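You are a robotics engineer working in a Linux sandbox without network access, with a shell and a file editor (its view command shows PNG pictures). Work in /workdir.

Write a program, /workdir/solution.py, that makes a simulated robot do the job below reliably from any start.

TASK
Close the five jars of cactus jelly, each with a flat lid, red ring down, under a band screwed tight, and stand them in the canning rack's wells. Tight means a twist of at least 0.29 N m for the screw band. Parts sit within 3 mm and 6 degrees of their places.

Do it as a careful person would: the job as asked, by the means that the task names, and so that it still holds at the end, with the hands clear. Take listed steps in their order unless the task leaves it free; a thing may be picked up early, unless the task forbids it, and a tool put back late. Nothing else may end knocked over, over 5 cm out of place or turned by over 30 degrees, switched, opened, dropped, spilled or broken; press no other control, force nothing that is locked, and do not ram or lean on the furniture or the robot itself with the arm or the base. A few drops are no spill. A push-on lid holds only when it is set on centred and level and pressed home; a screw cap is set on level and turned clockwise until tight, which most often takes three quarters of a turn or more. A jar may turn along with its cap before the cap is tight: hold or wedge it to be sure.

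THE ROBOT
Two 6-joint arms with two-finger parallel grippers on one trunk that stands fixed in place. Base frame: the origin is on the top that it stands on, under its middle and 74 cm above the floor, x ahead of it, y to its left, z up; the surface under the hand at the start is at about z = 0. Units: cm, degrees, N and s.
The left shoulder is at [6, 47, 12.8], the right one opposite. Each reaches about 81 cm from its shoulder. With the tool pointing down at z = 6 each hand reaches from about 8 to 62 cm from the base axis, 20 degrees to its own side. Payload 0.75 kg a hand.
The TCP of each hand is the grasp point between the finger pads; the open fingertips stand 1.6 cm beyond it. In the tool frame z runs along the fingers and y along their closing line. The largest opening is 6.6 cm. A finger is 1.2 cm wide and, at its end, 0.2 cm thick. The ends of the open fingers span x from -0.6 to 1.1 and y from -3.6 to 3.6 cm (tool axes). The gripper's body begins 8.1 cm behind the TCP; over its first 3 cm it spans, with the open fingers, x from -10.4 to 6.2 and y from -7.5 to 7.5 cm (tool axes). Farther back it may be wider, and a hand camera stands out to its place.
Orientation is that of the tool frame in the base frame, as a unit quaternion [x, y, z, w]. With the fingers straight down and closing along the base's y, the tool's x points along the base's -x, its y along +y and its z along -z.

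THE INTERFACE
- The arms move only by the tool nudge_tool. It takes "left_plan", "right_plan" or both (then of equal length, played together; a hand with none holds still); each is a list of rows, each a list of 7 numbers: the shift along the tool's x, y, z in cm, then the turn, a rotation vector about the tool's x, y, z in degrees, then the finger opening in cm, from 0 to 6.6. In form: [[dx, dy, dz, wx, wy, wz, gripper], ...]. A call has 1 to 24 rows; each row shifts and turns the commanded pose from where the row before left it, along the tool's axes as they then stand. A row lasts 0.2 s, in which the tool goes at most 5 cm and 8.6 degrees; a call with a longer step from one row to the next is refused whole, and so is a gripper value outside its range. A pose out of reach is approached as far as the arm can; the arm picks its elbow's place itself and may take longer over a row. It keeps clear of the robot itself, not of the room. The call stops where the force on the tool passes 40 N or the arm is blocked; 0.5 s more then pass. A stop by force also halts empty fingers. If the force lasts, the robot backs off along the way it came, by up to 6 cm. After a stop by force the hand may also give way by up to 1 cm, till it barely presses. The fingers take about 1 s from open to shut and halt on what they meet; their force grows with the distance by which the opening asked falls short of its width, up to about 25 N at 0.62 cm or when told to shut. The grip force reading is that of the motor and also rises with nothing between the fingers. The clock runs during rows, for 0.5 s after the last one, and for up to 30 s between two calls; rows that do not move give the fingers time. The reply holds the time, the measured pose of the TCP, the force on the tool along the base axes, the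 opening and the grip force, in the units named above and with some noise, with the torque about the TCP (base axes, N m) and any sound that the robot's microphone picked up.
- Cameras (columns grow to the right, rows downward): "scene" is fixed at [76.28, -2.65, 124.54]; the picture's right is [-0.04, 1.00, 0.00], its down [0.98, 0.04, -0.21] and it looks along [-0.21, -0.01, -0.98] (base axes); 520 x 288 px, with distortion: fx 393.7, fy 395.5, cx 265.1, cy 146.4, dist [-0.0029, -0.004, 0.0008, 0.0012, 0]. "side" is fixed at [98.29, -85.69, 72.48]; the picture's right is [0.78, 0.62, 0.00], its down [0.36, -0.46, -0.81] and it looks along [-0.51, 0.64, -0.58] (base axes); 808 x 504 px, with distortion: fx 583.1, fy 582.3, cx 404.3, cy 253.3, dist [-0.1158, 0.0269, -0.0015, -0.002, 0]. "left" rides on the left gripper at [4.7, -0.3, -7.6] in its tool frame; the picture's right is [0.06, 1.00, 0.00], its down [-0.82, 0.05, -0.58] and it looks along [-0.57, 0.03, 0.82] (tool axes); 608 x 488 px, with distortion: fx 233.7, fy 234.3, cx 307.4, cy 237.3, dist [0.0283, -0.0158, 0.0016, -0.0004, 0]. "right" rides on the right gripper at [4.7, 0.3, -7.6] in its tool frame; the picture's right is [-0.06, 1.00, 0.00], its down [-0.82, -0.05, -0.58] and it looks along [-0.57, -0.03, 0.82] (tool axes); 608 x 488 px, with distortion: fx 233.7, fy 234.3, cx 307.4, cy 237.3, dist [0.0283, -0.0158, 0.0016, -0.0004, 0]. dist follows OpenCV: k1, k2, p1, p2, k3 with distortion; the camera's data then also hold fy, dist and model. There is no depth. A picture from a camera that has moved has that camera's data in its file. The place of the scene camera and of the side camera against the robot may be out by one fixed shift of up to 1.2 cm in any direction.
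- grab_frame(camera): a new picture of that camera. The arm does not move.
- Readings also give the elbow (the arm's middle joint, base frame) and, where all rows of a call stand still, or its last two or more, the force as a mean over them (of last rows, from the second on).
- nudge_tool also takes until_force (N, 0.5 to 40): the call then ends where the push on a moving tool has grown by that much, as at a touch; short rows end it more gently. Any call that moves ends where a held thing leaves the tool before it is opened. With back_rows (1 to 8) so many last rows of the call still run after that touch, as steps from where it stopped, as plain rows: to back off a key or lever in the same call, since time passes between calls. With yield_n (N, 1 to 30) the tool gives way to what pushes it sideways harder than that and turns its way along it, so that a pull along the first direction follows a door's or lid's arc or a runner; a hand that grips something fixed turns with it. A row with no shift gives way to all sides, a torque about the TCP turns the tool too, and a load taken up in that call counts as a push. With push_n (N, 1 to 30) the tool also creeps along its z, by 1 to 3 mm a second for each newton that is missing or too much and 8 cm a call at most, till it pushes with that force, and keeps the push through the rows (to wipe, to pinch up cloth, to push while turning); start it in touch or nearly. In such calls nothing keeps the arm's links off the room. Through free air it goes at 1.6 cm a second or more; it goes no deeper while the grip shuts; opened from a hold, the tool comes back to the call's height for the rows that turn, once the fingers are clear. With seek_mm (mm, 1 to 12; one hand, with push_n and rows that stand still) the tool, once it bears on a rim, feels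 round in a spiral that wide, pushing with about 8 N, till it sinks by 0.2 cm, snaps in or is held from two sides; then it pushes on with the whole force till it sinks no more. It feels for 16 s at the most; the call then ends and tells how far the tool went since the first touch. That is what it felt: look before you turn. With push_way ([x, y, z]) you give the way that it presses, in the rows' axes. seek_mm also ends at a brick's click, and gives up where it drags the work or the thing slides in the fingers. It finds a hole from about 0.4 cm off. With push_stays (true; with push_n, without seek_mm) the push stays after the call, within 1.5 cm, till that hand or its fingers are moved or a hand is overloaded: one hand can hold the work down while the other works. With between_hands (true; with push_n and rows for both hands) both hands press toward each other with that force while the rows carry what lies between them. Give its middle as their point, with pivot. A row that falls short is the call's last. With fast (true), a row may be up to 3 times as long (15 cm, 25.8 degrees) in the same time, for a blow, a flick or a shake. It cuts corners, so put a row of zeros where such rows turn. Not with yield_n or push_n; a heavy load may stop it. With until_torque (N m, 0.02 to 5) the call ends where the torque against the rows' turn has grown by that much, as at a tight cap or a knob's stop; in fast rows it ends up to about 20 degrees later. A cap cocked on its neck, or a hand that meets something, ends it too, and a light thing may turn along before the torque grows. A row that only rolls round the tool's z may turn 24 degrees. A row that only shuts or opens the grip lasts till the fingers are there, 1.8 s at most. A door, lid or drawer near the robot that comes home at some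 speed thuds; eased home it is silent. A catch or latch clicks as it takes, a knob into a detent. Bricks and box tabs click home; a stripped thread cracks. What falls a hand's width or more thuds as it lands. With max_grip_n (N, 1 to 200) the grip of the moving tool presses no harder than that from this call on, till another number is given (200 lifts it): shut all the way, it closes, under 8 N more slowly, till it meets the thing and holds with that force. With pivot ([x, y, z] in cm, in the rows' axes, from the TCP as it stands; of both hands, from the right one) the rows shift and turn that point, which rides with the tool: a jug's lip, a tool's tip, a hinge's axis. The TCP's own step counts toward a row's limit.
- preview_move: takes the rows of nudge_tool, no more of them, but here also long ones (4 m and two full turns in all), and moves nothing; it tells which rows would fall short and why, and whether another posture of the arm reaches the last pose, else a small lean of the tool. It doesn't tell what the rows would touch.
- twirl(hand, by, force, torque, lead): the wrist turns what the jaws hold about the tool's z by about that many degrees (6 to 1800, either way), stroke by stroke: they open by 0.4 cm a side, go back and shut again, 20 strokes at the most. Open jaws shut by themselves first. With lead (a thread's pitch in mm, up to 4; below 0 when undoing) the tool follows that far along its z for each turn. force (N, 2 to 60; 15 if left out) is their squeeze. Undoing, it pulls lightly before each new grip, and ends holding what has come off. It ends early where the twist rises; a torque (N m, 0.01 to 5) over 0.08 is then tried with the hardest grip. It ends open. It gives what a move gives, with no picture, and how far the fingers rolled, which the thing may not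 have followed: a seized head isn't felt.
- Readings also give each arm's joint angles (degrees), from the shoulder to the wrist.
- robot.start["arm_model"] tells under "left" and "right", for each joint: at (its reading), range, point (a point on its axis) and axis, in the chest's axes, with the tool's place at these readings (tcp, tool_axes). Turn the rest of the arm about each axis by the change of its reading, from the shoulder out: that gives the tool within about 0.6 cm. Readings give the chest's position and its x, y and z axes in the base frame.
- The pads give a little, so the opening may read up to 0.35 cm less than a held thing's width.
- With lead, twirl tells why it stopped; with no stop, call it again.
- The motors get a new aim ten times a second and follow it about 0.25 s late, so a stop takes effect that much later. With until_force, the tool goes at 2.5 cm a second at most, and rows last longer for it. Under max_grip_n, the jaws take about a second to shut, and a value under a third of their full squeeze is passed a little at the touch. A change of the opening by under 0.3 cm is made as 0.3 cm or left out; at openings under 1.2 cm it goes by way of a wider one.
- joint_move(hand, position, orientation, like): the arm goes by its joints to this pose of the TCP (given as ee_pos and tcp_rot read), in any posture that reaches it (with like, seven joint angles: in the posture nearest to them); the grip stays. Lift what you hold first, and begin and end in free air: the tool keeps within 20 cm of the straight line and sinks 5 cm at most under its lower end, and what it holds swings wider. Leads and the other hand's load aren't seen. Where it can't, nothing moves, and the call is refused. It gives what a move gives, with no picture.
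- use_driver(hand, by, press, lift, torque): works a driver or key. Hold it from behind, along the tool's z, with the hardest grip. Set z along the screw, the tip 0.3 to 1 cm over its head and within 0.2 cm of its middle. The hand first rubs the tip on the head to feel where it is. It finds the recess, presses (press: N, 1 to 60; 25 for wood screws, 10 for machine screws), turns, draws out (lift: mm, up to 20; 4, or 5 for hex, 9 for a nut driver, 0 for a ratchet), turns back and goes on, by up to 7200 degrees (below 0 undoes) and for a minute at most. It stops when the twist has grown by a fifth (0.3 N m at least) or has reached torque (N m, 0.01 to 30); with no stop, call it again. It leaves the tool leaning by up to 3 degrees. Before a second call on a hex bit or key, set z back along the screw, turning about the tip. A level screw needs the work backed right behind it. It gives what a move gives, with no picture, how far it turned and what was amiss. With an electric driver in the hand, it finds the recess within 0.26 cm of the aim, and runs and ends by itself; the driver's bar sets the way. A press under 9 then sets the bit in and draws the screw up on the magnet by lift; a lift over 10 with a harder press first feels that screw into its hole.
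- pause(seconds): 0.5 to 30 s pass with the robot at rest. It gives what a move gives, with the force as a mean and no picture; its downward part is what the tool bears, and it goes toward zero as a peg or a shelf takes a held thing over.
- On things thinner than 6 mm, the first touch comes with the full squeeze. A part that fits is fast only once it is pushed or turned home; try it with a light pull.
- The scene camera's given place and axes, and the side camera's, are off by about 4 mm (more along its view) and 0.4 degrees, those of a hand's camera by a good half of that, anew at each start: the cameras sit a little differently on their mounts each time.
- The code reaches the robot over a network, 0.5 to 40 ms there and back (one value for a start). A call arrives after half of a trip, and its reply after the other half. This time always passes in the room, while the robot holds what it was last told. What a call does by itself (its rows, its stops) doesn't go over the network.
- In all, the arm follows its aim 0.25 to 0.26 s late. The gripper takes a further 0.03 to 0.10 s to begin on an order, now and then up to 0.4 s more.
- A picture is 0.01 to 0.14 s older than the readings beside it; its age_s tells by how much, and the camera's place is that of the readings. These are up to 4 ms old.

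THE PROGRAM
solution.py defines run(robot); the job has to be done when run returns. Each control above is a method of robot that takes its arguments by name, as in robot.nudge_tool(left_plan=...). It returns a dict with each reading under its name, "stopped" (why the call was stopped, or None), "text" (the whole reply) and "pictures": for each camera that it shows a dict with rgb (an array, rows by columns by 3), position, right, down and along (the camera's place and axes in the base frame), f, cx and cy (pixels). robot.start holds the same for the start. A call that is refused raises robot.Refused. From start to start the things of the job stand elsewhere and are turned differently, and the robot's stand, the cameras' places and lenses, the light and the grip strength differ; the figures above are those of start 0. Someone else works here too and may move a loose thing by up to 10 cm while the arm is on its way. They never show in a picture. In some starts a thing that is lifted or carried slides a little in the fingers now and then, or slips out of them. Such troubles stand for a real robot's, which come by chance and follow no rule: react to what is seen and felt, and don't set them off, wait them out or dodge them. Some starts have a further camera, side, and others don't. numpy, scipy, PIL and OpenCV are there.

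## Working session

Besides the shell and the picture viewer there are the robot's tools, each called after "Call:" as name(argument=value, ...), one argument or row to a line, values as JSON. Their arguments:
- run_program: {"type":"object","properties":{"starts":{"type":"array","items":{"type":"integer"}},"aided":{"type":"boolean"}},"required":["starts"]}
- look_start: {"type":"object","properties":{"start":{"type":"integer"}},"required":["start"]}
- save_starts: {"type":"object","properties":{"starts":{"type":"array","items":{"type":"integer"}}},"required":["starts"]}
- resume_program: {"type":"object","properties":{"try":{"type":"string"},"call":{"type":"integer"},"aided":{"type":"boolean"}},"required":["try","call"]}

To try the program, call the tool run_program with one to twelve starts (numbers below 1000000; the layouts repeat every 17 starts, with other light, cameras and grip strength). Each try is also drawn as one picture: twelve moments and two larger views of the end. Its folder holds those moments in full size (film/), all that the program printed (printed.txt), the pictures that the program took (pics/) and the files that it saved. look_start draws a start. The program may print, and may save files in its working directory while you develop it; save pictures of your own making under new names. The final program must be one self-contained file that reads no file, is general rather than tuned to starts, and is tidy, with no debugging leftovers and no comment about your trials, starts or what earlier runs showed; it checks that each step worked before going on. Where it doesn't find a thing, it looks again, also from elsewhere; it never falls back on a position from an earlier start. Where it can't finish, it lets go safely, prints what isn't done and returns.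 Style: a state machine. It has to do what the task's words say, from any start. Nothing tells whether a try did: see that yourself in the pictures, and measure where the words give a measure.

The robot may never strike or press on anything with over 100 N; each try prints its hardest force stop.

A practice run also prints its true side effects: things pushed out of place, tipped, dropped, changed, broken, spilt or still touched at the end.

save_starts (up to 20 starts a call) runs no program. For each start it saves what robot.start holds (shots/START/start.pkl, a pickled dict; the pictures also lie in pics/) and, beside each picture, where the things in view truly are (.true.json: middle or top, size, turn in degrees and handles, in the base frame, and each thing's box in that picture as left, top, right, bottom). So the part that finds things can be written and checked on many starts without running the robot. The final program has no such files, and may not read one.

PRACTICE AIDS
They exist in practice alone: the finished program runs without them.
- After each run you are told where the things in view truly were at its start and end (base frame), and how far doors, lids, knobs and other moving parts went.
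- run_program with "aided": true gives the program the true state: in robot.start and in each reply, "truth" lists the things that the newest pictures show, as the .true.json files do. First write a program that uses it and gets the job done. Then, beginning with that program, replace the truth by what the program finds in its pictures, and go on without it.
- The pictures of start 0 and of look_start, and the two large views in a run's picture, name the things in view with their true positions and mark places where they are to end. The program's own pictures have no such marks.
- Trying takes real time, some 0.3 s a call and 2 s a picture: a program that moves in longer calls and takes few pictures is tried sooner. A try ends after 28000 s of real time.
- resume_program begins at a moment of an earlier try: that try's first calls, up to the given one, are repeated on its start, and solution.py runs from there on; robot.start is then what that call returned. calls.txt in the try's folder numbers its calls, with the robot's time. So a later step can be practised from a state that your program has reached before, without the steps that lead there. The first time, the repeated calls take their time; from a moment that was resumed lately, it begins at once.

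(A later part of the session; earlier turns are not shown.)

```bash
cd /workdir && grep -h "slide" runs/128_start27*/log.txt | head -70; grep -n "^WELL_HEIGHT\|RACK_FLOOR *=\|WELL_HEIGHT.*=" src/a_base.py src/*.py | head; cat w/h272.py; ls runs/128_start276 | head -20; ls runs/128_start276/pics | wc -l
```

```text
283 slide [-0.49  0.77 -1.08] 3.5 q 0.68 0.48 pitch 32 6.21
322 slide [-0.32 -0.38 -1.39] 1.6 q 0.44 0.55 pitch 32 6.21
545 slide [-0.04  0.15 -1.42] 4.0 q 0.58 0.58 pitch 32 6.22
582 slide [ 0.86  0.57 -0.58] 0.8 q 0.67 0.58 pitch 32 6.19
786 slide [ 1.05 -0.49  0.62] 2.0 q 0.58 0.59 pitch 44 6.18
985 slide [ 0.33 -0.21 -0.88] 7.3 q 0.76 0.52 pitch 31 6.14
356 slide [ 1.04 -1.36 -1.42] 1.5 q 0.53 0.63 pitch 44 6.19
394 slide [ 0.87  0.69 -2.38] 4.7 q 0.41 0.52 pitch 44 6.24
627 slide [ 0.32 -0.23 -0.66] 8.8 q 0.63 0.53 pitch 43 6.19
671 slide [ 0.11 -0.02 -0.01] 1.5 q 0.55 0.54 pitch 32 6.24
1023 slide [ 0.49 -0.97 -1.56] 1.5 q 0.49 0.53 pitch 43 6.16
1059 slide [ 0.82  0.85 -2.38] 3.8 q 0.37 0.53 pitch 44 6.21
1493 slide [ 0.87 -1.12 -1.47] 4.0 q 0.67 0.58 pitch 43 6.19
1509 slide [ 0.57 -1.02  1.06] 5.2 q 0.55 0.72 pitch 48 6.55
1524 slide [ 0.3  -1.25  0.89] 4.2 q 0.53 0.68 pitch 48 6.55
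1538 slide [-0.06 -1.32  0.84] 4.9 q 0.53 0.69 pitch 48 6.58
1553 slide [ 0.   -1.32  0.79] 4.0 q 0.56 0.69 pitch 47 6.58
1567 slide [ 0.24 -0.21  0.75] 3.9 q 0.67 0.63 pitch 48 6.58
1579 slide [-0.14  0.26 -0.03] 1.1 q 0.62 0.64 pitch 46 6.55
1594 slide [ 0.64 -1.11 -0.14] 4.2 q 0.50 0.73 pitch 46 6.55
1607 slide [ 0.62 -1.24 -0.08] 3.3 q 0.51 0.75 pitch 46 6.55
1619 slide [ 0.57 -1.31  0.04] 2.7 q 0.48 0.77 pitch 46 6.55
1631 slide [ 0.37 -0.33  0.07] 3.0 q 0.54 0.68 pitch 46 6.55
1643 slide [ 0.48 -1.29  0.09] 3.2 q 0.56 0.76 pitch 47 6.55
src/e_room.py:8:RACK_RADIUS, RACK_FLOOR = 12.3, 0.8
src/e_room.py:9:WELLS, WELL_CIRCLE, WELL_HEIGHT = 5, 8.33, 3.65
from ld import *
j=json.load(open('runs/127_start272/pics/604_left.json')); j['rgb']=cv2.imread('runs/127_start272/pics/604_left.png')[...,::-1]
sh=Shot(j); p=np.array([55.69,-0.53,16.37]); r=Rotation.from_quat([0.181,0.902,-0.101,0.377]).as_matrix()
sh.move(-r.T@p,r.T); sh.hide_fingers(np.zeros(3),np.eye(3),6.11); sh.tool=(np.zeros(3),np.eye(3))
n=attitude(0,44)[2]; nominal=Part('closed jar',ROOT+1.7*n,n)
for by in (2,4):
  sm=sh.shrunk(by)
  for down in (1.0,1.7,2.4,3.1,3.8,4.5):
    h=locate(sm,'band',nominal.centre-down*n,n,0.8,0.8,8.0)
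    out=[]
    for k in range(3):
        out.append('%s %.1f q %.2f %.2f'%(r@(h.centre-nominal.centre),angle_between(h.normal,n),h.quality,h.shown))
        h=locate(sm,'band',h.centre,h.normal,0.5,0.5,8.0)
    print(by,down,' | '.join(out), r@h.normal)
calls.txt
film
film.png
log.txt
pics
printed.txt
shots.pkl
solution.py
state_0.pkl
state_1019.pkl
state_1037.pkl
state_1039.pkl
state_1057.pkl
state_107.pkl
state_1070.pkl
state_1074.pkl
state_1092.pkl
state_111.pkl
state_1113.pkl
state_1116.pkl
400
```

```bash
cd /workdir && sed -n 905,1098p src/f_job.py
```

```text
            if rise < 0.3 and off < 0.8:
                jar.centre, off = at_height(top.centre, jar.centre[2]), 0.0
            if off < 0.3 and top.lean < 4:
                return {None: self.take_band, "band": self.set_band}.get(held, self.put_aside)
            return self.put_aside if held else partial(self.nudge_lid if off > 0.3 and self.setbacks < 3 else self.take_lid, top)
        if held:
            return self.put_aside
        bare = colour_shares(shot, top.centre, top.normal, [0.6, 1.4, 2.1])[0] > 0.15
        if not jar.strokes and (bare or top.lean > 6 or off > 0.8):
            return partial(self.take_band, top)
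        jar.centre = at_height(top.centre, jar.centre[2])
        if rise > 0.75:
            jar.tight, jar.twists = False, []
        return self.inspect_closed_jar if jar.tight else partial(self.tighten, top)

    def choose(self, kind, part, grips):
        """The given part, or else the loose one nearest to the station, and a grip on it."""
        self.make_way_for(self.left).open()
        if part is None and not self.loose(kind):
            self.search(self.left)
        parts = [part] if part else sorted(self.loose(kind), key=lambda part: apart(part.centre, self.station))
        return self.best_grip(self.left, parts, grips, self.under(part))

    def under(self, part):
        """The jar that a part lies on, if any."""
        return [self.work] if part and self.work and apart(part.centre, self.work.centre) < 4 else []

    def recheck(self, part, reach=2.5):
        """Looks at a lid or band from where the hand is. One that lies on the jar is not a loose part."""
        shot = self.left.look()
        if self.under(part):
            found = locate_tilted(shot, locate(shot, part.kind, part.centre, part.normal, 1.2, 0.8, 8.0))
            return found if seen_well(found) else part
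        return self.examine(shot, part, reach)

    def take_lid(self, lid=None):
        def grips(lid):
            """A lid that lies askew is best taken along the way that it has strayed on the jar, or that it slopes on the mat."""
            normal, height = lid.normal if lid.lean > 4 else UP, lid.centre[2] - self.room.floor(lid.centre)
            yaw = arm.facing(lid.centre)
            if self.under(lid):
                yield from itertools.islice(lid_grips(yaw + wrap(2 * (bearing(self.work.centre - lid.centre) - yaw)) / 2, normal, 0.8), 4)
            elif lid.lean > 9:
                yaw += np.clip(wrap(2 * (bearing(normal) - yaw)) / 2, -55, 55)
                height = max(height - np.sin(lid.lean * RADIAN) - 0.25, 0.85)
            yield from lid_grips(yaw + self.change, normal, 0.36 if self.under(lid) or height < 0.85 else height)

        arm = self.left
        lid, grip = self.choose("lid", lid, grips)
        for _ in range(2):
            arm.travel(HEEL, lid.centre + 3.2 * UP, grip.r)
            lid = self.recheck(lid)
            grip = self.best_grip(arm, [lid], grips, self.under(lid))[1]
            if size(to_vector(grip.r @ arm.aim[1].T)) < 30:
                break
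        at, beyond_it = lid.centre + grip.offset, 1.7 * unit(cross(grip.r[:, 1], lid.normal))
        beyond_it[2] = max(beyond_it[2], 0.0)
        arm.put(HEEL, at + beyond_it + 1.6 * UP, grip.r, step=1.0, exact=0.1)
        flat = lid.centre[2] - self.room.floor(lid.centre) < 0.85
        arm.put(HEEL, at + beyond_it, step=0.5, exact=None if flat else 0.1, learn=not flat)
        arm.put(HEEL, at, step=0.4, learn=not flat)
        lag = (arm.pose[0] + arm.pose[1] @ HEEL - at) @ unit(beyond_it)
        if flat and lag > 0.2:
            log("flat", arm.pose[0] + arm.pose[1] @ HEEL - at, arm.read("contact_force"))  # DEV
            arm.shift(-lag * unit(beyond_it), step=0.3, learn=False)
        log("at", arm.pose[0] + arm.pose[1] @ HEEL - at, arm.read("contact_force"))  # DEV
        self.room.forget(lid)
        arm.hold(lid)
        if not 6.0 < arm.fingers(5.6, force=LID_SQUEEZE) < 6.4:
            log("w", arm.width)  # DEV
            self.leave(arm)
            raise Trouble("the fingers have missed the lid")
        arm.shift(3 * UP, step=1.0)
        if 1.2 < lid.centre[2] - self.room.floor(lid.centre) < 2.2:
            self.room.learn(Part("puck", lid.foot))
        self.check_hold(arm)
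        return self.set_lid if self.work else self.next_step

    def nudge_lid(self, lid):
        """A lid that overhangs the rim is pushed toward the middle with the shut fingertips, till it drops into its seat."""
        def nudges(lid):
            for way, pitch in itertools.product((inward, -inward), (0, 10)):
                grip = Grip(PAD, jar.centre - lid.centre - 0.45 * UP, attitude(bearing(way), pitch - 10 * (way is not inward)))
                tips = box((TIP_FRONT, TIP_BACK), (0, 0), (TIP_Z, TIP_Z)) - PAD
                home, out = 3.4 + (tips @ grip.r.T @ inward).max(), apart(lid.centre, jar.centre) + 0.8
                grip.stops = [grip.offset - (home + off) * inward + up * UP for off, up in ((out, 3), (out, 0), (0, 0), (1, 0), (1, 4))]
                yield grip

        arm, jar, inward = self.left, self.work, unit(at_height(self.work.centre - lid.centre, 0))
        arm.fingers(0.0)
        grip = self.best_grip(arm, [lid], nudges, [jar])[1]
        above, *push = lid.centre + grip.stops
        arm.travel(PAD, above, grip.r, exact=0.1)
        for at, step, exact in zip(push, (0.6, 0.15, 0.4, 0.8), (0.08, 0.1, None, None)):
            arm.put(PAD, at, step=step, exact=exact)
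            log("nudge", arm.pose[0] + arm.pose[1] @ PAD - at, arm.read("contact_force"))  # DEV
        self.setbacks += 1
        return self.inspect_station

    def over_jar(self, kind):
        """Brings the held part over the jar, and measures both; the jar shows a top of this kind."""
        arm, top = self.left, self.work.centre
        r = self.carrying_attitude(arm, top)
        ahead = 1.5 if kind == "lid" else 5.0 - 0.115 * angle_between(r[:, 2], -UP)
        arm.travel(arm.held.centre, top + 4.2 * UP + ahead * cross(r[:, 1], UP), r, exact=0.2)
        expected = top + (kind == "lid") * LID_RISE * UP
        found = locate(self.check_hold(arm), kind, expected, UP, 1.0, 0.4, 2.0)
        log("under it", found.centre - top, "q %.2f %.2f" % (found.quality, found.shown))  # DEV
        if found.quality < 0.42 or found.shown < 0.12 or abs(found.centre[2] - expected[2]) > 0.35:
            raise Trouble("the jar is not where it was")
        self.work.centre = at_height(found.centre, top[2])

    def lower_on_jar(self, height, above, beside=0.0):
        """Levels the held part a little above the jar, and lowers it till its top is this much higher than the rim."""
        arm, top = self.left, self.work.centre + beside + height * UP
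        arm.put(arm.held.centre, top + (above + 0.5) * UP, levelled(arm.aim[1], arm.held), step=0.8)
        arm.put(arm.held.centre, top + above * UP, step=0.25, exact=0.05)
        log("above", arm.carried.centre - top - above * UP)  # DEV
        arm.put(arm.held.centre, top, step=0.3, learn=False)
        log("lowered", arm.carried.centre - top, arm.read("contact_force"))  # DEV

    def set_lid(self):
        arm = self.left
        self.over_jar("jar")
        self.lower_on_jar(LID_RISE + 0.1, 1.4)
        self.leave(arm)
        return self.inspect_station

    def take_band(self, band=None, then=None):
        def grips(band):
            return band_grips(arm.facing(band.centre) + self.change, band.normal)

        arm = self.left
        band, grip = self.choose("band", band, grips)
        arm.travel(PAD, band.centre + 4.5 * UP + 0.5 * grip.ahead, grip.r)
        band = self.recheck(band)
        arm.opening = 2.6
        grip = self.best_grip(arm, [band], grips, self.under(band))[1]
        arm.travel(PAD, band.centre + grip.offset + 2 * band.normal, grip.r, (band, *self.under(band)), exact=0.12)
        arm.put(PAD, band.centre + grip.offset, step=0.6, exact=0.08)
        if not 0.4 < arm.fingers(0.0) < 1.3:
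            log("w", arm.width)  # DEV
            raise Trouble("the fingers have missed the band's wall")
        self.room.forget(band)
        arm.hold(band)
        arm.shift(3 * UP, step=1.0)
        self.check_hold(arm)
        return then or (self.inspect_station if self.under(band) else self.set_band)

    def set_band(self):
        """A band fits the lid closely. Where its wall comes to rest on the lid, it is lifted and tried a little to one side."""
        arm = self.left
        for beside in (0 * UP, 0 * UP, *0.13 * spokes(UP, 3)):
            self.over_jar("lid")
            self.lower_on_jar(BAND_RISE, 0.8, beside)
            self.check_hold(arm)
            log("set", beside, arm.carried.centre - self.work.centre, "%.1f" % arm.carried.lean, arm.read("contact_force"))  # DEV
            if arm.carried.foot[2] + 3.45 * np.sin(arm.carried.lean * RADIAN) < self.work.centre[2] + LID_RISE - 0.22:
                self.leave(arm)
                return self.inspect_station
            arm.shift(1.6 * UP, step=0.5, learn=False)
        raise Trouble("the band catches on the lid")

    def tighten(self, band):
        """One stroke of the wrist. Where the fingertips have slid on a band that is down, they take a firmer hold."""
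        jar = self.work
        if jar.strokes >= MOST_STROKES:
            jar.tight, self.slack_bands = True, self.slack_bands + 1
            return self.inspect_closed_jar
        down = jar.strokes > 0 and band.centre[2] - jar.centre[2] < 0.65
        jar.wedged = down and not jar.wedged and (len(jar.twists) > 2 or jar.strokes > 3)
        stroke = (WedgedStroke if jar.wedged else Stroke)(self.left, band, jar, self.feel, 15 if down else 30)
        stroke.press()
        stroke.turn()
        stroke.lift()
        log("twists" + " wedged" * int(jar.wedged), np.array(jar.twists), self.feel.free_twist, self.feel.offset)  # DEV
        jar.tight = twist_of(jar.twists) > TIGHT + 0.03
        if jar.tight:
            print(f"Band {len(self.stowed) + 1} has taken a twist of {twist_of(jar.twists):.2f} N m.")
        return self.inspect_station

    # ------------------------------------------------------------ standing it in the rack

    def take_closed_jar(self, well, arm, pitch):
        self.tried.append((well, arm, pitch))
        self.make_way_for(arm).open()
        self.check_rack(arm, well)
        jar = self.work.closed
        grip = self.best_grip(arm, [jar], lambda jar: root_grips(arm.facing(jar.centre), pitch), (self.work, self.room.rack))[1]
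        self.lift_closed_jar(arm, grip, pitch)
        return partial(self.stow, arm, well, pitch)

    def right_closed_jar(self):
        """A closed jar that leans is taken along its own axis, from whichever side has room, and stood up."""
```

```bash
cd /workdir && grep -n "twists\|Trouble\|== " runs/128_start276/log.txt | sed -n 1,140p | cut -c1-220
```

```text
2:0 == survey t 0 real 0
8:54 == choose_station t 109 real 96
11:54 == next_step t 109 real 100
12:54 == take_band t 109 real 100
16:65 == put_aside t 128 real 114
19:75 == next_step t 141 real 128
20:75 == take_jar t 141 real 128
26:94 == bring_jar t 164 real 146
30:107 == next_step t 186 real 170
31:107 == inspect_station t 186 real 170
34:111 == take_lid t 195 real 177
39:127 == set_lid t 212 real 192
45:144 == inspect_station t 231 real 214
48:147 == take_band t 234 real 217
52:155 == set_band t 244 real 227
61:167 == inspect_station t 258 real 244
64:170 == tighten t 261 real 247
80:194 twists [] 0.14033698944685719 [0.14 0.19 0.  ]
81:194 == inspect_station t 302 real 315
84:198 == tighten t 312 real 323
101:221 twists [] 0.14033698944685719 [0.14 0.19 0.  ]
102:221 == inspect_station t 349 real 386
105:224 == tighten t 352 real 389
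120:250 twists [0.13 0.24 0.17 0.22 0.21 0.25 0.18 0.2  0.28 0.18] 0.14033698944685719 [0.14 0.19 0.  ]
121:250 == inspect_station t 389 real 440
124:253 == tighten t 394 real 444
132:273 twists wedged [ 0.13  0.24  0.17  0.22  0.21  0.25  0.18  0.2   0.28  0.18 -0.  ] 0.14033698944685719 [0.14 0.19 0.  ]
133:273 == inspect_station t 427 real 492
136:277 == tighten t 435 real 499
145:296 twists [ 0.13  0.24  0.17  0.22  0.21  0.25  0.18  0.2   0.28  0.18 -0.    0.24  0.21  0.16  0.15] 0.14033698944685719 [0.14 0.19 0.  ]
146:296 == inspect_station t 463 real 533
149:300 == tighten t 470 real 539
161:324 twists wedged [ 0.13  0.24  0.17  0.22  0.21  0.25  0.18  0.2   0.28  0.18 -0.    0.24  0.21  0.16  0.15  0.29  0.48  0.05  0.07  0.16] 0.14033698944685719 [0.14 0.19 0.  ]
163:324 == inspect_station t 509 real 605
166:328 == inspect_closed_jar t 517 real 611
170:330 == take_closed_jar t 518 real 618
175:354 == stow t 550 real 649
180:369 == inspect_closed_jar t 570 real 676
184:371 == take_closed_jar t 573 real 684
189:391 == stow t 606 real 711
194:407 == inspect_closed_jar t 626 real 734
198:411 == next_step t 637 real 748
199:411 == take_jar t 637 real 748
205:429 == bring_jar t 658 real 765
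209:448 == next_step t 688 real 795
210:448 == inspect_station t 688 real 795
213:451 == take_lid t 696 real 801
218:460 == set_lid t 708 real 812
224:476 == inspect_station t 726 real 834
227:479 == take_band t 729 real 837
231:490 == set_band t 741 real 848
240:500 == inspect_station t 754 real 862
243:503 == tighten t 757 real 865
259:525 twists [] 0.13051263978906869 [0.14 0.25 0.  ]
260:525 == inspect_station t 797 real 922
263:529 == tighten t 806 real 928
281:554 twists [0.15 0.26] 0.13051263978906869 [0.14 0.25 0.  ]
282:554 == inspect_station t 845 real 986
285:557 == tighten t 849 real 989
300:583 twists [0.15 0.26 0.26 0.22 0.15 0.16 0.28 0.21 0.22 0.23 0.22 0.21] 0.13051263978906869 [0.14 0.25 0.  ]
301:583 == inspect_station t 886 real 1038
304:586 == tighten t 891 real 1042
313:604 twists wedged [0.15 0.26 0.26 0.22 0.15 0.16 0.28 0.21 0.22 0.23 0.22 0.21 0.53 0.45] 0.13051263978906869 [0.14 0.25 0.  ]
315:604 == inspect_station t 923 real 1092
318:608 == inspect_closed_jar t 931 real 1099
322:610 == take_closed_jar t 933 real 1105
327:625 == stow t 956 real 1128
332:643 == inspect_closed_jar t 980 real 1171
336:645 == take_closed_jar t 983 real 1177
341:665 == stow t 1014 real 1209
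346:686 == inspect_closed_jar t 1042 real 1253
350:691 == next_step t 1052 real 1266
351:691 == take_jar t 1052 real 1266
357:709 == bring_jar t 1073 real 1288
361:727 == next_step t 1104 real 1328
362:727 == inspect_station t 1104 real 1328
365:730 == take_lid t 1113 real 1334
372:741 == set_lid t 1126 real 1345
380:757 == inspect_station t 1144 real 1369
383:760 == take_band t 1147 real 1372
387:770 == set_band t 1158 real 1384
396:784 == inspect_station t 1174 real 1403
399:787 == tighten t 1177 real 1406
415:817 twists [] 0.12470298546491562 [0.27 0.3  0.  ]
416:817 == inspect_station t 1223 real 1473
419:821 == tighten t 1232 real 1480
437:845 twists [] 0.12470298546491562 [0.27 0.3  0.  ]
438:845 == inspect_station t 1271 real 1544
441:848 == tighten t 1275 real 1548
449:867 twists [0.14 0.19] 0.12470298546491562 [0.27 0.3  0.  ]
450:867 == inspect_station t 1302 real 1579
453:871 == tighten t 1310 real 1586
468:896 twists [0.14 0.19 0.2  0.25 0.23 0.2  0.19 0.26 0.18 0.2  0.22 0.23] 0.12470298546491562 [0.27 0.3  0.  ]
469:896 == inspect_station t 1346 real 1642
472:899 == tighten t 1351 real 1646
481:920 twists wedged [0.14 0.19 0.2  0.25 0.23 0.2  0.19 0.26 0.18 0.2  0.22 0.23 0.04 0.07] 0.12470298546491562 [0.27 0.3  0.  ]
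482:920 == inspect_station t 1385 real 1703
485:924 == tighten t 1394 real 1711
493:941 twists [0.14 0.19 0.2  0.25 0.23 0.2  0.19 0.26 0.18 0.2  0.22 0.23 0.04 0.07 0.21 0.23 0.17] 0.12470298546491562 [0.27 0.3  0.  ]
494:941 == inspect_station t 1420 real 1744
497:945 == tighten t 1428 real 1751
508:965 twists wedged [0.14 0.19 0.2  0.25 0.23 0.2  0.19 0.26 0.18 0.2  0.22 0.23 0.04 0.07 0.21 0.23 0.17 0.25 0.41 0.06 0.18] 0.12470298546491562 [0.27 0.3  0.  ]
509:965 == inspect_station t 1463 real 1812
512:969 == tighten t 1471 real 1818
527:994 twists [0.14 0.19 0.2  0.25 0.23 0.2  0.19 0.26 0.18 0.2  0.22 0.23 0.04 0.07 0.21 0.23 0.17 0.25 0.41 0.06 0.18 0.31 0.19 0.32 0.28 0.3  0.31 0.25 0.23 0.23 0.25] 0.12470298546491562 [0.27 0.3  0.  ]
529:994 == inspect_station t 1508 real 1871
532:997 == inspect_closed_jar t 1512 real 1875
536:999 == take_closed_jar t 1514 real 1879
541:1019 == stow t 1539 real 1903
546:1037 == inspect_closed_jar t 1562 real 1939
550:1039 == take_closed_jar t 1565 real 1945
555:1057 == stow t 1593 real 1971
561:1070 == inspect_closed_jar t 1610 real 1999
565:1074 == next_step t 1618 real 2009
566:1074 == take_jar t 1618 real 2009
572:1092 == bring_jar t 1640 real 2026
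576:1113 == next_step t 1676 real 2063
577:1113 == inspect_station t 1676 real 2063
580:1116 == take_lid t 1684 real 2069
587:1126 == set_lid t 1697 real 2083
593:1142 == inspect_station t 1716 real 2107
596:1145 == take_band t 1719 real 2110
600:1153 == set_band t 1729 real 2119
609:1170 == inspect_station t 1747 real 2140
612:1173 == tighten t 1750 real 2143
628:1200 twists [] 0.12006693850501972 [0.08 0.28 0.  ]
629:1200 == inspect_station t 1794 real 2205
632:1204 == tighten t 1803 real 2213
649:1229 twists [] 0.12006693850501972 [0.08 0.28 0.  ]
650:1229 == inspect_station t 1840 real 2269
653:1232 == tighten t 1844 real 2272
661:1247 twists [0.14 0.22] 0.12006693850501972 [0.08 0.28 0.  ]
662:1247 == inspect_station t 1867 real 2301
665:1251 == tighten t 1876 real 2308
675:1267 twists [0.14 0.22 0.23 0.28 0.18 0.24 0.17] 0.12006693850501972 [0.08 0.28 0.  ]
676:1267 == inspect_station t 1902 real 2343
679:1270 == tighten t 1907 real 2348
688:1290 twists wedged [0.14 0.22 0.23 0.28 0.18 0.24 0.17 0.21 0.13] 0.12006693850501972 [0.08 0.28 0.  ]
689:1290 == inspect_station t 1941 real 2399
692:1294 == tighten t 1950 real 2406
```

```bash
cd /workdir && sed -n 1,290p src/f_job.py
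```

```text
# ---------------------------------------------------------------- the job

JAR_HEIGHT, CLOSED_HEIGHT = BULK["jar"][1], BULK["closed jar"][1]
LID_RISE = 0.19  # a seated lid's top above the rim
BAND_RISE = 1.3  # a band's top above the rim, when it is well round the lid and not yet on the thread
JAR_WEIGHT, LID_SQUEEZE, SWIVEL_SQUEEZE = 4.0, 9.0, 7.0  # N
KINDS = ("jar", "lid", "band")  # in the order in which they are put together
TIGHT, MOST_STROKES = 0.29, 12  # N m, and tries to reach it
MOST_TROUBLES, MOST_SETBACKS = 40, 8  # in all, and without any progress between them
# How far from its top a jar is gripped: standing open, standing closed, lying by the neck, lying by the body.
NECK_GRIP, BAND_GRIP, MOUTH_GRIP, BODY_GRIP = 0.75, 1.7, 1.7, 5.4
ROLL_BY, CLIMB_BY, SHOVE_BY, MOST_PUSHES = 2.5, 5.6, 5.5, 16  # a fallen jar that has no room round it
DRAW_BY = 3.6  # a rack that is out of reach
RAISED_SLANT = 42.0  # between the fingers and a jar that they have raised by its neck
ROOT_PITCHES, YAWS = (32.0, 44.0, 54.0, 62.0, 70.0, 75.0), (0, 10, -10, 20, -20, 30, -30)
# Views for calibration: ahead, aside, distance, pitch, roll and yaw.
VIEWS = [(-6, -6, 28, 0, 0, 0), (-4, 6, 26, 0, 60, 0), (0, 0, 24, 5, 130, 0), (0, -3, 24, 10, 60, 0), (8, 0, 26, 30, 0, 0),
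         (0, -3, 24, 15, -60, 0), (-2, 2, 24, 5, -130, 0), (-3, -2, 22, 22, -55, 35), (-2, -3, 22, 28, 0, -30)]
# Where missing parts are looked for, from the middle of the mat or the board: ahead, and outward.
SEARCH = [(-3, 0), (-22, 14), (-24, -3), (-6, 20), (10, 20), (8, -9), (8, 9), (-12, -9), (0, -22), (-12, -24)]


class Grip:
    """Where a point of the tool goes, counted from the top of a part, and how the tool is turned.

    Its stops are the places that it passes there: how far ahead, and how far up."""

    def __init__(self, point, offset, r, stops=((0.0, 0.0), (0.0, 3.0)), up=UP):
        self.point, self.offset, self.r = point, offset, r
        self.ahead = unit(cross(r[:, 1], up))
        self.stops = [offset + ahead * self.ahead + rise * up for ahead, rise in stops]


def lid_grips(yaw, normal, height):
    """A lid is wider than the fingertips open, so they come down beyond its middle and draw back round it."""
    for off, pitch in itertools.product((0, 20, -20, 40, -40), (40, 32, 46, 22)):
        tilt = swing(UP, normal)
        r = tilt @ attitude(yaw + off, pitch)
        depth = np.clip(height - 3.3 * abs(r[2, 1]) + 0.05, 0.3, 1.25)
        beyond_middle = max((depth - 0.1) * np.tan((pitch + 11.3) * RADIAN) + 0.15, 0.8 + 0.55 * (depth - 0.3))
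        yield Grip(HEEL, tilt @ (beyond_middle * heading(yaw + off) - depth * UP), r, ((0.0, 0.0), (1.7, 0.0), (1.7, 3.0)))


def band_grips(yaw, normal):
    """A band is pinched by its wall."""
    for off, pitch, side in itertools.product((0, 25, -25, 50, -50), (15, 3, 27), (1, -1)):
        r = swing(UP, normal) @ attitude(yaw + off, pitch)
        yield Grip(PAD, -side * 3.25 * r[:, 1] - (0.55 - 0.5 * np.sin(pitch * RADIAN)) * normal, r)


def neck_grips(yaw, pitch):
    return [Grip(WAIST, -NECK_GRIP * UP, attitude(yaw + off, pitch), ((0.0, 0.0), (0.0, 3.2))) for off in YAWS]


def mouth_grips(jar):
    """The fingers come down before the mouth of a fallen jar, as low as they can, slide onto the neck and raise it round the foot.

    A jar that is propped up can also be reached from the side, or along its axis."""
    ways = list(itertools.product((0, 3, -3, 7, -7, 13, -13, 19, -19), (8, 0, 16)))
    if jar.lean < 78:
        ways += itertools.product(sorted(range(-165, 181, 15), key=abs), (0, -13, -26, 12))
    for bank, slant in dict.fromkeys((bank, max(jar.lean + pitch, RAISED_SLANT)) for bank, pitch in ways):
        own = turn(jar.normal, bank) @ swing(UP, jar.normal)
        r, side = own @ attitude(bearing(jar.normal), slant), -own @ heading(bearing(jar.normal))
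        if abs(bank) > 20 and jar.centre[2] + ((PALM - WAIST) @ r[2]).min() < WELL_HEIGHT:
            continue
        before, low = 2.1 + max(jar.normal @ r @ (WAIST - PAD), 0.0), min(3.3 * abs(r[2, 1]) - 0.7, 0.0) * (slant > 60)
        stops = ((before, 4.2), (before, 1.9), (before, low), (0.0, low), (0.0, 0.0))
        grip = Grip(WAIST, -np.interp(slant, (60, 85), (NECK_GRIP, MOUTH_GRIP)) * jar.normal, r, stops, side if jar.normal[2] else UP)
        edge = (0.6 - JAR_HEIGHT) * jar.normal - 3.39 * side
        arc = [edge + turn(r[:, 1], (RAISED_SLANT - slant) * k / 3) @ (grip.offset - edge) for k in (1, 2, 3)]
        grip.stops += [*arc, arc[-1] + 3.5 * UP]
        yield grip


def body_grips(floor, jar):
    """The fingers come down behind the foot of a lying jar and slide along its body, as low as the floor lets them.

    Their leading edges lean over the jar, and so roll it into the middle."""
    for behind, bank, pitch in itertools.product((1.1, 0.2), (0, 4, -4, 8, -8, 13, -13), (-8, -2, 5)):
        r, up = (turn(jar.normal, bank) @ v for v in (attitude(bearing(jar.normal), pitch), UP))
        tips = (box((TIP_FRONT - 0.3, TIP_BACK + 0.3), (-3.8, 3.8), (TIP_Z, TIP_Z), 8) - BLADE) @ r.T
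        start = BODY_GRIP - BULK[jar.kind][1] - behind - (tips @ jar.normal).max()
        lows = [max(floor(tip) + 0.3 - tip[2] for tip in jar.centre + (along - BODY_GRIP) * jar.normal + tips) / up[2]
                for along in np.linspace(start, 0, 6)]
        slide = [(share * start, max(lows)) for share in (1.0, 0.55, 0.0)]
        if max(lows) < 0.75 and lows[-1] < 0.45:
            yield Grip(BLADE, -BODY_GRIP * jar.normal, r, ((start, 7.0), (start, lows[0]), *slide, (0.0, lows[-1])), up)


class Push:
    """A fallen jar is rolled from the side, turned by a push near one end, or shoved along its axis.

    It climbs a step, after a free run, only if the fingertips rise along with its surface."""

    def __init__(self, jar, way, along=0.0, step=0.0, free=0.0):
        self.jar, self.way, self.along, self.step, self.free = jar, way, along, step, free
        self.across = abs(way @ jar.normal) < 0.1
        self.length = free + CLIMB_BY if step else ROLL_BY if self.across else SHOVE_BY

    def outcome(self, floor):
        """Where the jar is likely to lie afterwards, if nothing stops it. floor gives the height under a point."""
        jar, (radius, height) = self.jar, BULK[self.jar.kind]
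        middle = jar.middle + (0.5 if self.along else 1.0) * self.length * self.way
        axis = unit(heading(bearing(jar.normal)) + 0.09 * self.along * self.way)
        return Part(jar.kind, at_height(middle, min(floor(middle) + radius, jar.middle[2] + self.step)) + height / 2 * axis, axis)

    def course(self):
        """The point of the jar's axis that the push aims at, and the fingertips' stops: how far past the touch, and how far up."""
        start = self.jar.middle + self.along * self.jar.normal + (0.5 if self.along or self.step else 1.2) * UP
        end, rise = self.length + 0.8 + self.step, self.step and self.step + 1.6
        stops = (-1.6, 4.5), (-1.6, 0.0), (self.free + 0.3, 0.0), (end, rise), (end - 2.0, 4.5 + rise)
        return start if self.across else at_height(start, WELL_HEIGHT + 1.0), stops

    def grips(self, yaw):
        """The shut fingertips come down beside the jar, push, and go up again."""
        (start, stops), extent = self.course(), 0.1 + ((self.jar.middle - self.jar.outline()) @ self.way).max()
        for off, pitch in itertools.product((0, 45, -45, 90, -90), (8, 25, 40)):
            grip = Grip(PAD, start - self.jar.centre, attitude(yaw + off, pitch))
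            grip.stops = [grip.offset + (ahead - extent) * self.way + up * UP for ahead, up in stops]
            yield grip


def pushes_on(floor, jar):
    """The ways to push a fallen jar, which is never by an open mouth."""
    axis = heading(bearing(jar.normal))
    for side in (cross(UP, axis), cross(axis, UP)):
        yield from (Push(jar, side, along) for along in (0.0, 3.7, -3.7))
        steps = {free: floor(jar.middle + (free + 2.4) * side) - floor(jar.middle) for free in np.arange(0.0, 6.1, 0.5)}
        yield from [Push(jar, side, step=step, free=free) for free, step in steps.items() if step > 0][:1]
    yield from [Push(jar, axis)] + [Push(jar, -axis)] * (jar.kind != "lying jar")


def root_grips(yaw, pitch, up=UP, stops=((0.0, 0.0), (0.0, 4.6))):
    """A closed jar is wider than the fingertips open, so they come down beyond it and their roots take its band."""
    return [Grip(ROOT, -BAND_GRIP * up, swing(UP, up) @ attitude(yaw + off, pitch), stops, up) for off in YAWS]


def ring_hooks(way, yaw):
    """The shut fingertips dip into a ring of the rack and draw it this way."""
    for pitch, off in itertools.product((20, 32, 44), (0, 30, -30)):
        grip = Grip(PAD - 1.4 * UP, 0 * UP, attitude(yaw + off, pitch))
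        grip.stops = [ahead * way + up * UP for ahead, up in ((1, 5), (1, 0), (DRAW_BY + 3.8, 0), (DRAW_BY + 2, 0), (DRAW_BY + 2, 5))]
        yield grip


def crowding(gap):
    """The cost of having no more room than this."""
    return np.exp(-1.5 * np.maximum(gap, -5.0))


def cost(moves):
    return sum(move[0] for move in moves)


def twist_of(readings):
    """The twist that a band has taken, by the greatest of these readings."""
    return sum(sorted(readings)[-4:]) / 4


def levelled(r, held):
    """The tool's axes, turned so that what it holds is level."""
    return swing(r @ held.normal, UP) @ r


def seen_well(part, quality=0.4):
    return part.quality > quality and part.shown > 0.3


class Work(Part):
    """The jar that is being closed: the kind of part that is uppermost on it, and how far its band has been turned."""
    lost = False  # DEV

    def __init__(self, centre):
        super().__init__("jar", centre)
        self.top, self.strokes, self.twists = "jar", 0, []
        self.tight = self.lost = self.wedged = False

    @property
    def closed(self):
        return Part("closed jar", self.centre + (CLOSED_HEIGHT - JAR_HEIGHT) * self.normal, self.normal)


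class Job:
    """The states of the job. Each does one step, checks it, and gives the state that comes next."""

    def __init__(self, robot):
        self.link, self.room = Link(robot), Room()
        self.arms = self.left, self.right = [Arm(self.link, hand, self.room) for hand in ("left", "right")]
        self.room.fit(Shot(robot.start["pictures"]["scene"]), [arm.shoulder for arm in self.arms])
        self.busy = self.left  # the arm that worked last
        self.station = None  # the spot of the mat where the jars are closed
        self.work = None
        self.stowed = {}  # the closed jars, by their wells
        self.tried = []  # the ways to the rack that have been begun with the jar in work
        self.pushed_from = []  # how a fallen jar lay before each push
        self.feel = Feel()
        self.troubles = self.setbacks = self.slack_bands = 0

    def run(self, state):
        while state:
            checkpoint(self, state)  # DEV
            try:
                state = state()
            except (Trouble, ArithmeticError, ValueError, cv2.error) as trouble:
                if not isinstance(trouble, Trouble): import traceback; print(traceback.format_exc())  # DEV
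                state = self.recover(trouble)

    @property
    def change(self):
        """A step that has failed is tried again from another side."""
        return (0, 0, 12, -12, 22, -22)[self.setbacks % 6]

    # ------------------------------------------------------------ looking

    def make_way_for(self, arm):
        """One arm works at a time; the other waits on its own side."""
        (self.left if arm is self.right else self.right).park()
        self.busy = arm
        return arm

    def scene(self):
        return Shot(self.link.call("grab_frame", camera="scene")["pictures"]["scene"])

    def open_scene(self):
        """The scene with both arms out of the way."""
        for arm in (self.busy, *self.arms):
            arm.park()
        shot = self.scene()
        shot.origin, shot.axes = self.room.scene_pose
        return shot

    def domain(self, arm):
        """The fixture that an arm takes its parts from, and their kinds."""
        return (self.room.mat, ("lid", "band")) if arm is self.left else (self.room.board, ("jar",))

    def loose(self, kind):
        return [part for part in self.room.of_kind(kind) if part is not self.work]

    def missing(self, kind):
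        """How many parts of a kind must be lying loose without being known."""
        used = self.work is not None and KINDS.index(kind) <= KINDS.index(self.work.top)
        held = kind != "jar" and self.left.held is not None and self.left.held.kind == kind
        lying = len(self.loose("lying jar")) if kind == "jar" else 0
        return WELLS - len(self.stowed) - used - held - lying - len(self.loose(kind))

    def notice(self, shot, kinds):
        """Takes note of the loose parts that a picture shows near by. One too many is one that has been moved."""
        self.room.hide_card(shot)
        taken = [jar for jar in (self.work, *self.stowed.values()) if jar]
        found = [part for part in parts_in(shot, kinds, USUAL_TOP[kinds[0]] - 0.5) if part.shown > 0.55
                 and size(part.centre - shot.origin) < 40 and all(apart(part.centre, jar.centre) > 6 for jar in taken)
                 and (part.kind != "jar" or abs(part.foot[2] - self.room.support(part.centre)) < 1.8)]
        new = [part for part in found if all(apart(part.centre, known.centre) > 3.5 for known in self.loose(part.kind))]
        for part in found:
            self.room.learn(part)
        for part in new:
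            tell(self, "new", part)  # DEV
            unseen = [known for known in self.loose(part.kind) if known not in found and apart(known.centre, part.centre) < 12]
            if unseen and self.missing(part.kind) < 0:
                self.room.forget(min(unseen, key=lambda known: apart(known.centre, part.centre)))
        if "jar" in kinds and self.missing("jar") > 0:
            for jar in self.lying_in(shot, "lying jar", taken):
                tell(self, "new", jar)  # DEV
                self.room.learn(jar)

    def lose(self, jar):
        """A jar that has to be found again becomes the jar in work."""
        self.room.forget(jar)
        self.work = self.work or Work(jar.middle)
        self.place_work(jar.middle, lost=True)

    def lying_in(self, shot, kind, taken):
        shot = shot.copy()
        for jar in (*taken, *self.loose("jar")):
            shot.hide_ahead(jar.outline(), 3)
        return lying_jars_in(shot, kind, self.room.floor)

    def search(self, arm):
        """Looks over an arm's side of the top, from place after place, till all its parts are known."""
        fixture, kinds = self.domain(arm)
        for ahead, outward in SEARCH:
            if max(map(self.missing, kinds)) > 0:
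                place = fixture.world([ahead, outward * np.sign(arm.shoulder[1]), USUAL_TOP[kinds[0]] - 1])
                if shot := self.make_way_for(arm).try_view(place, 22, 10 if ahead > -20 else -4, yaw=self.change):
                    self.notice(shot, kinds)

    def calibrate(self, arm):
```

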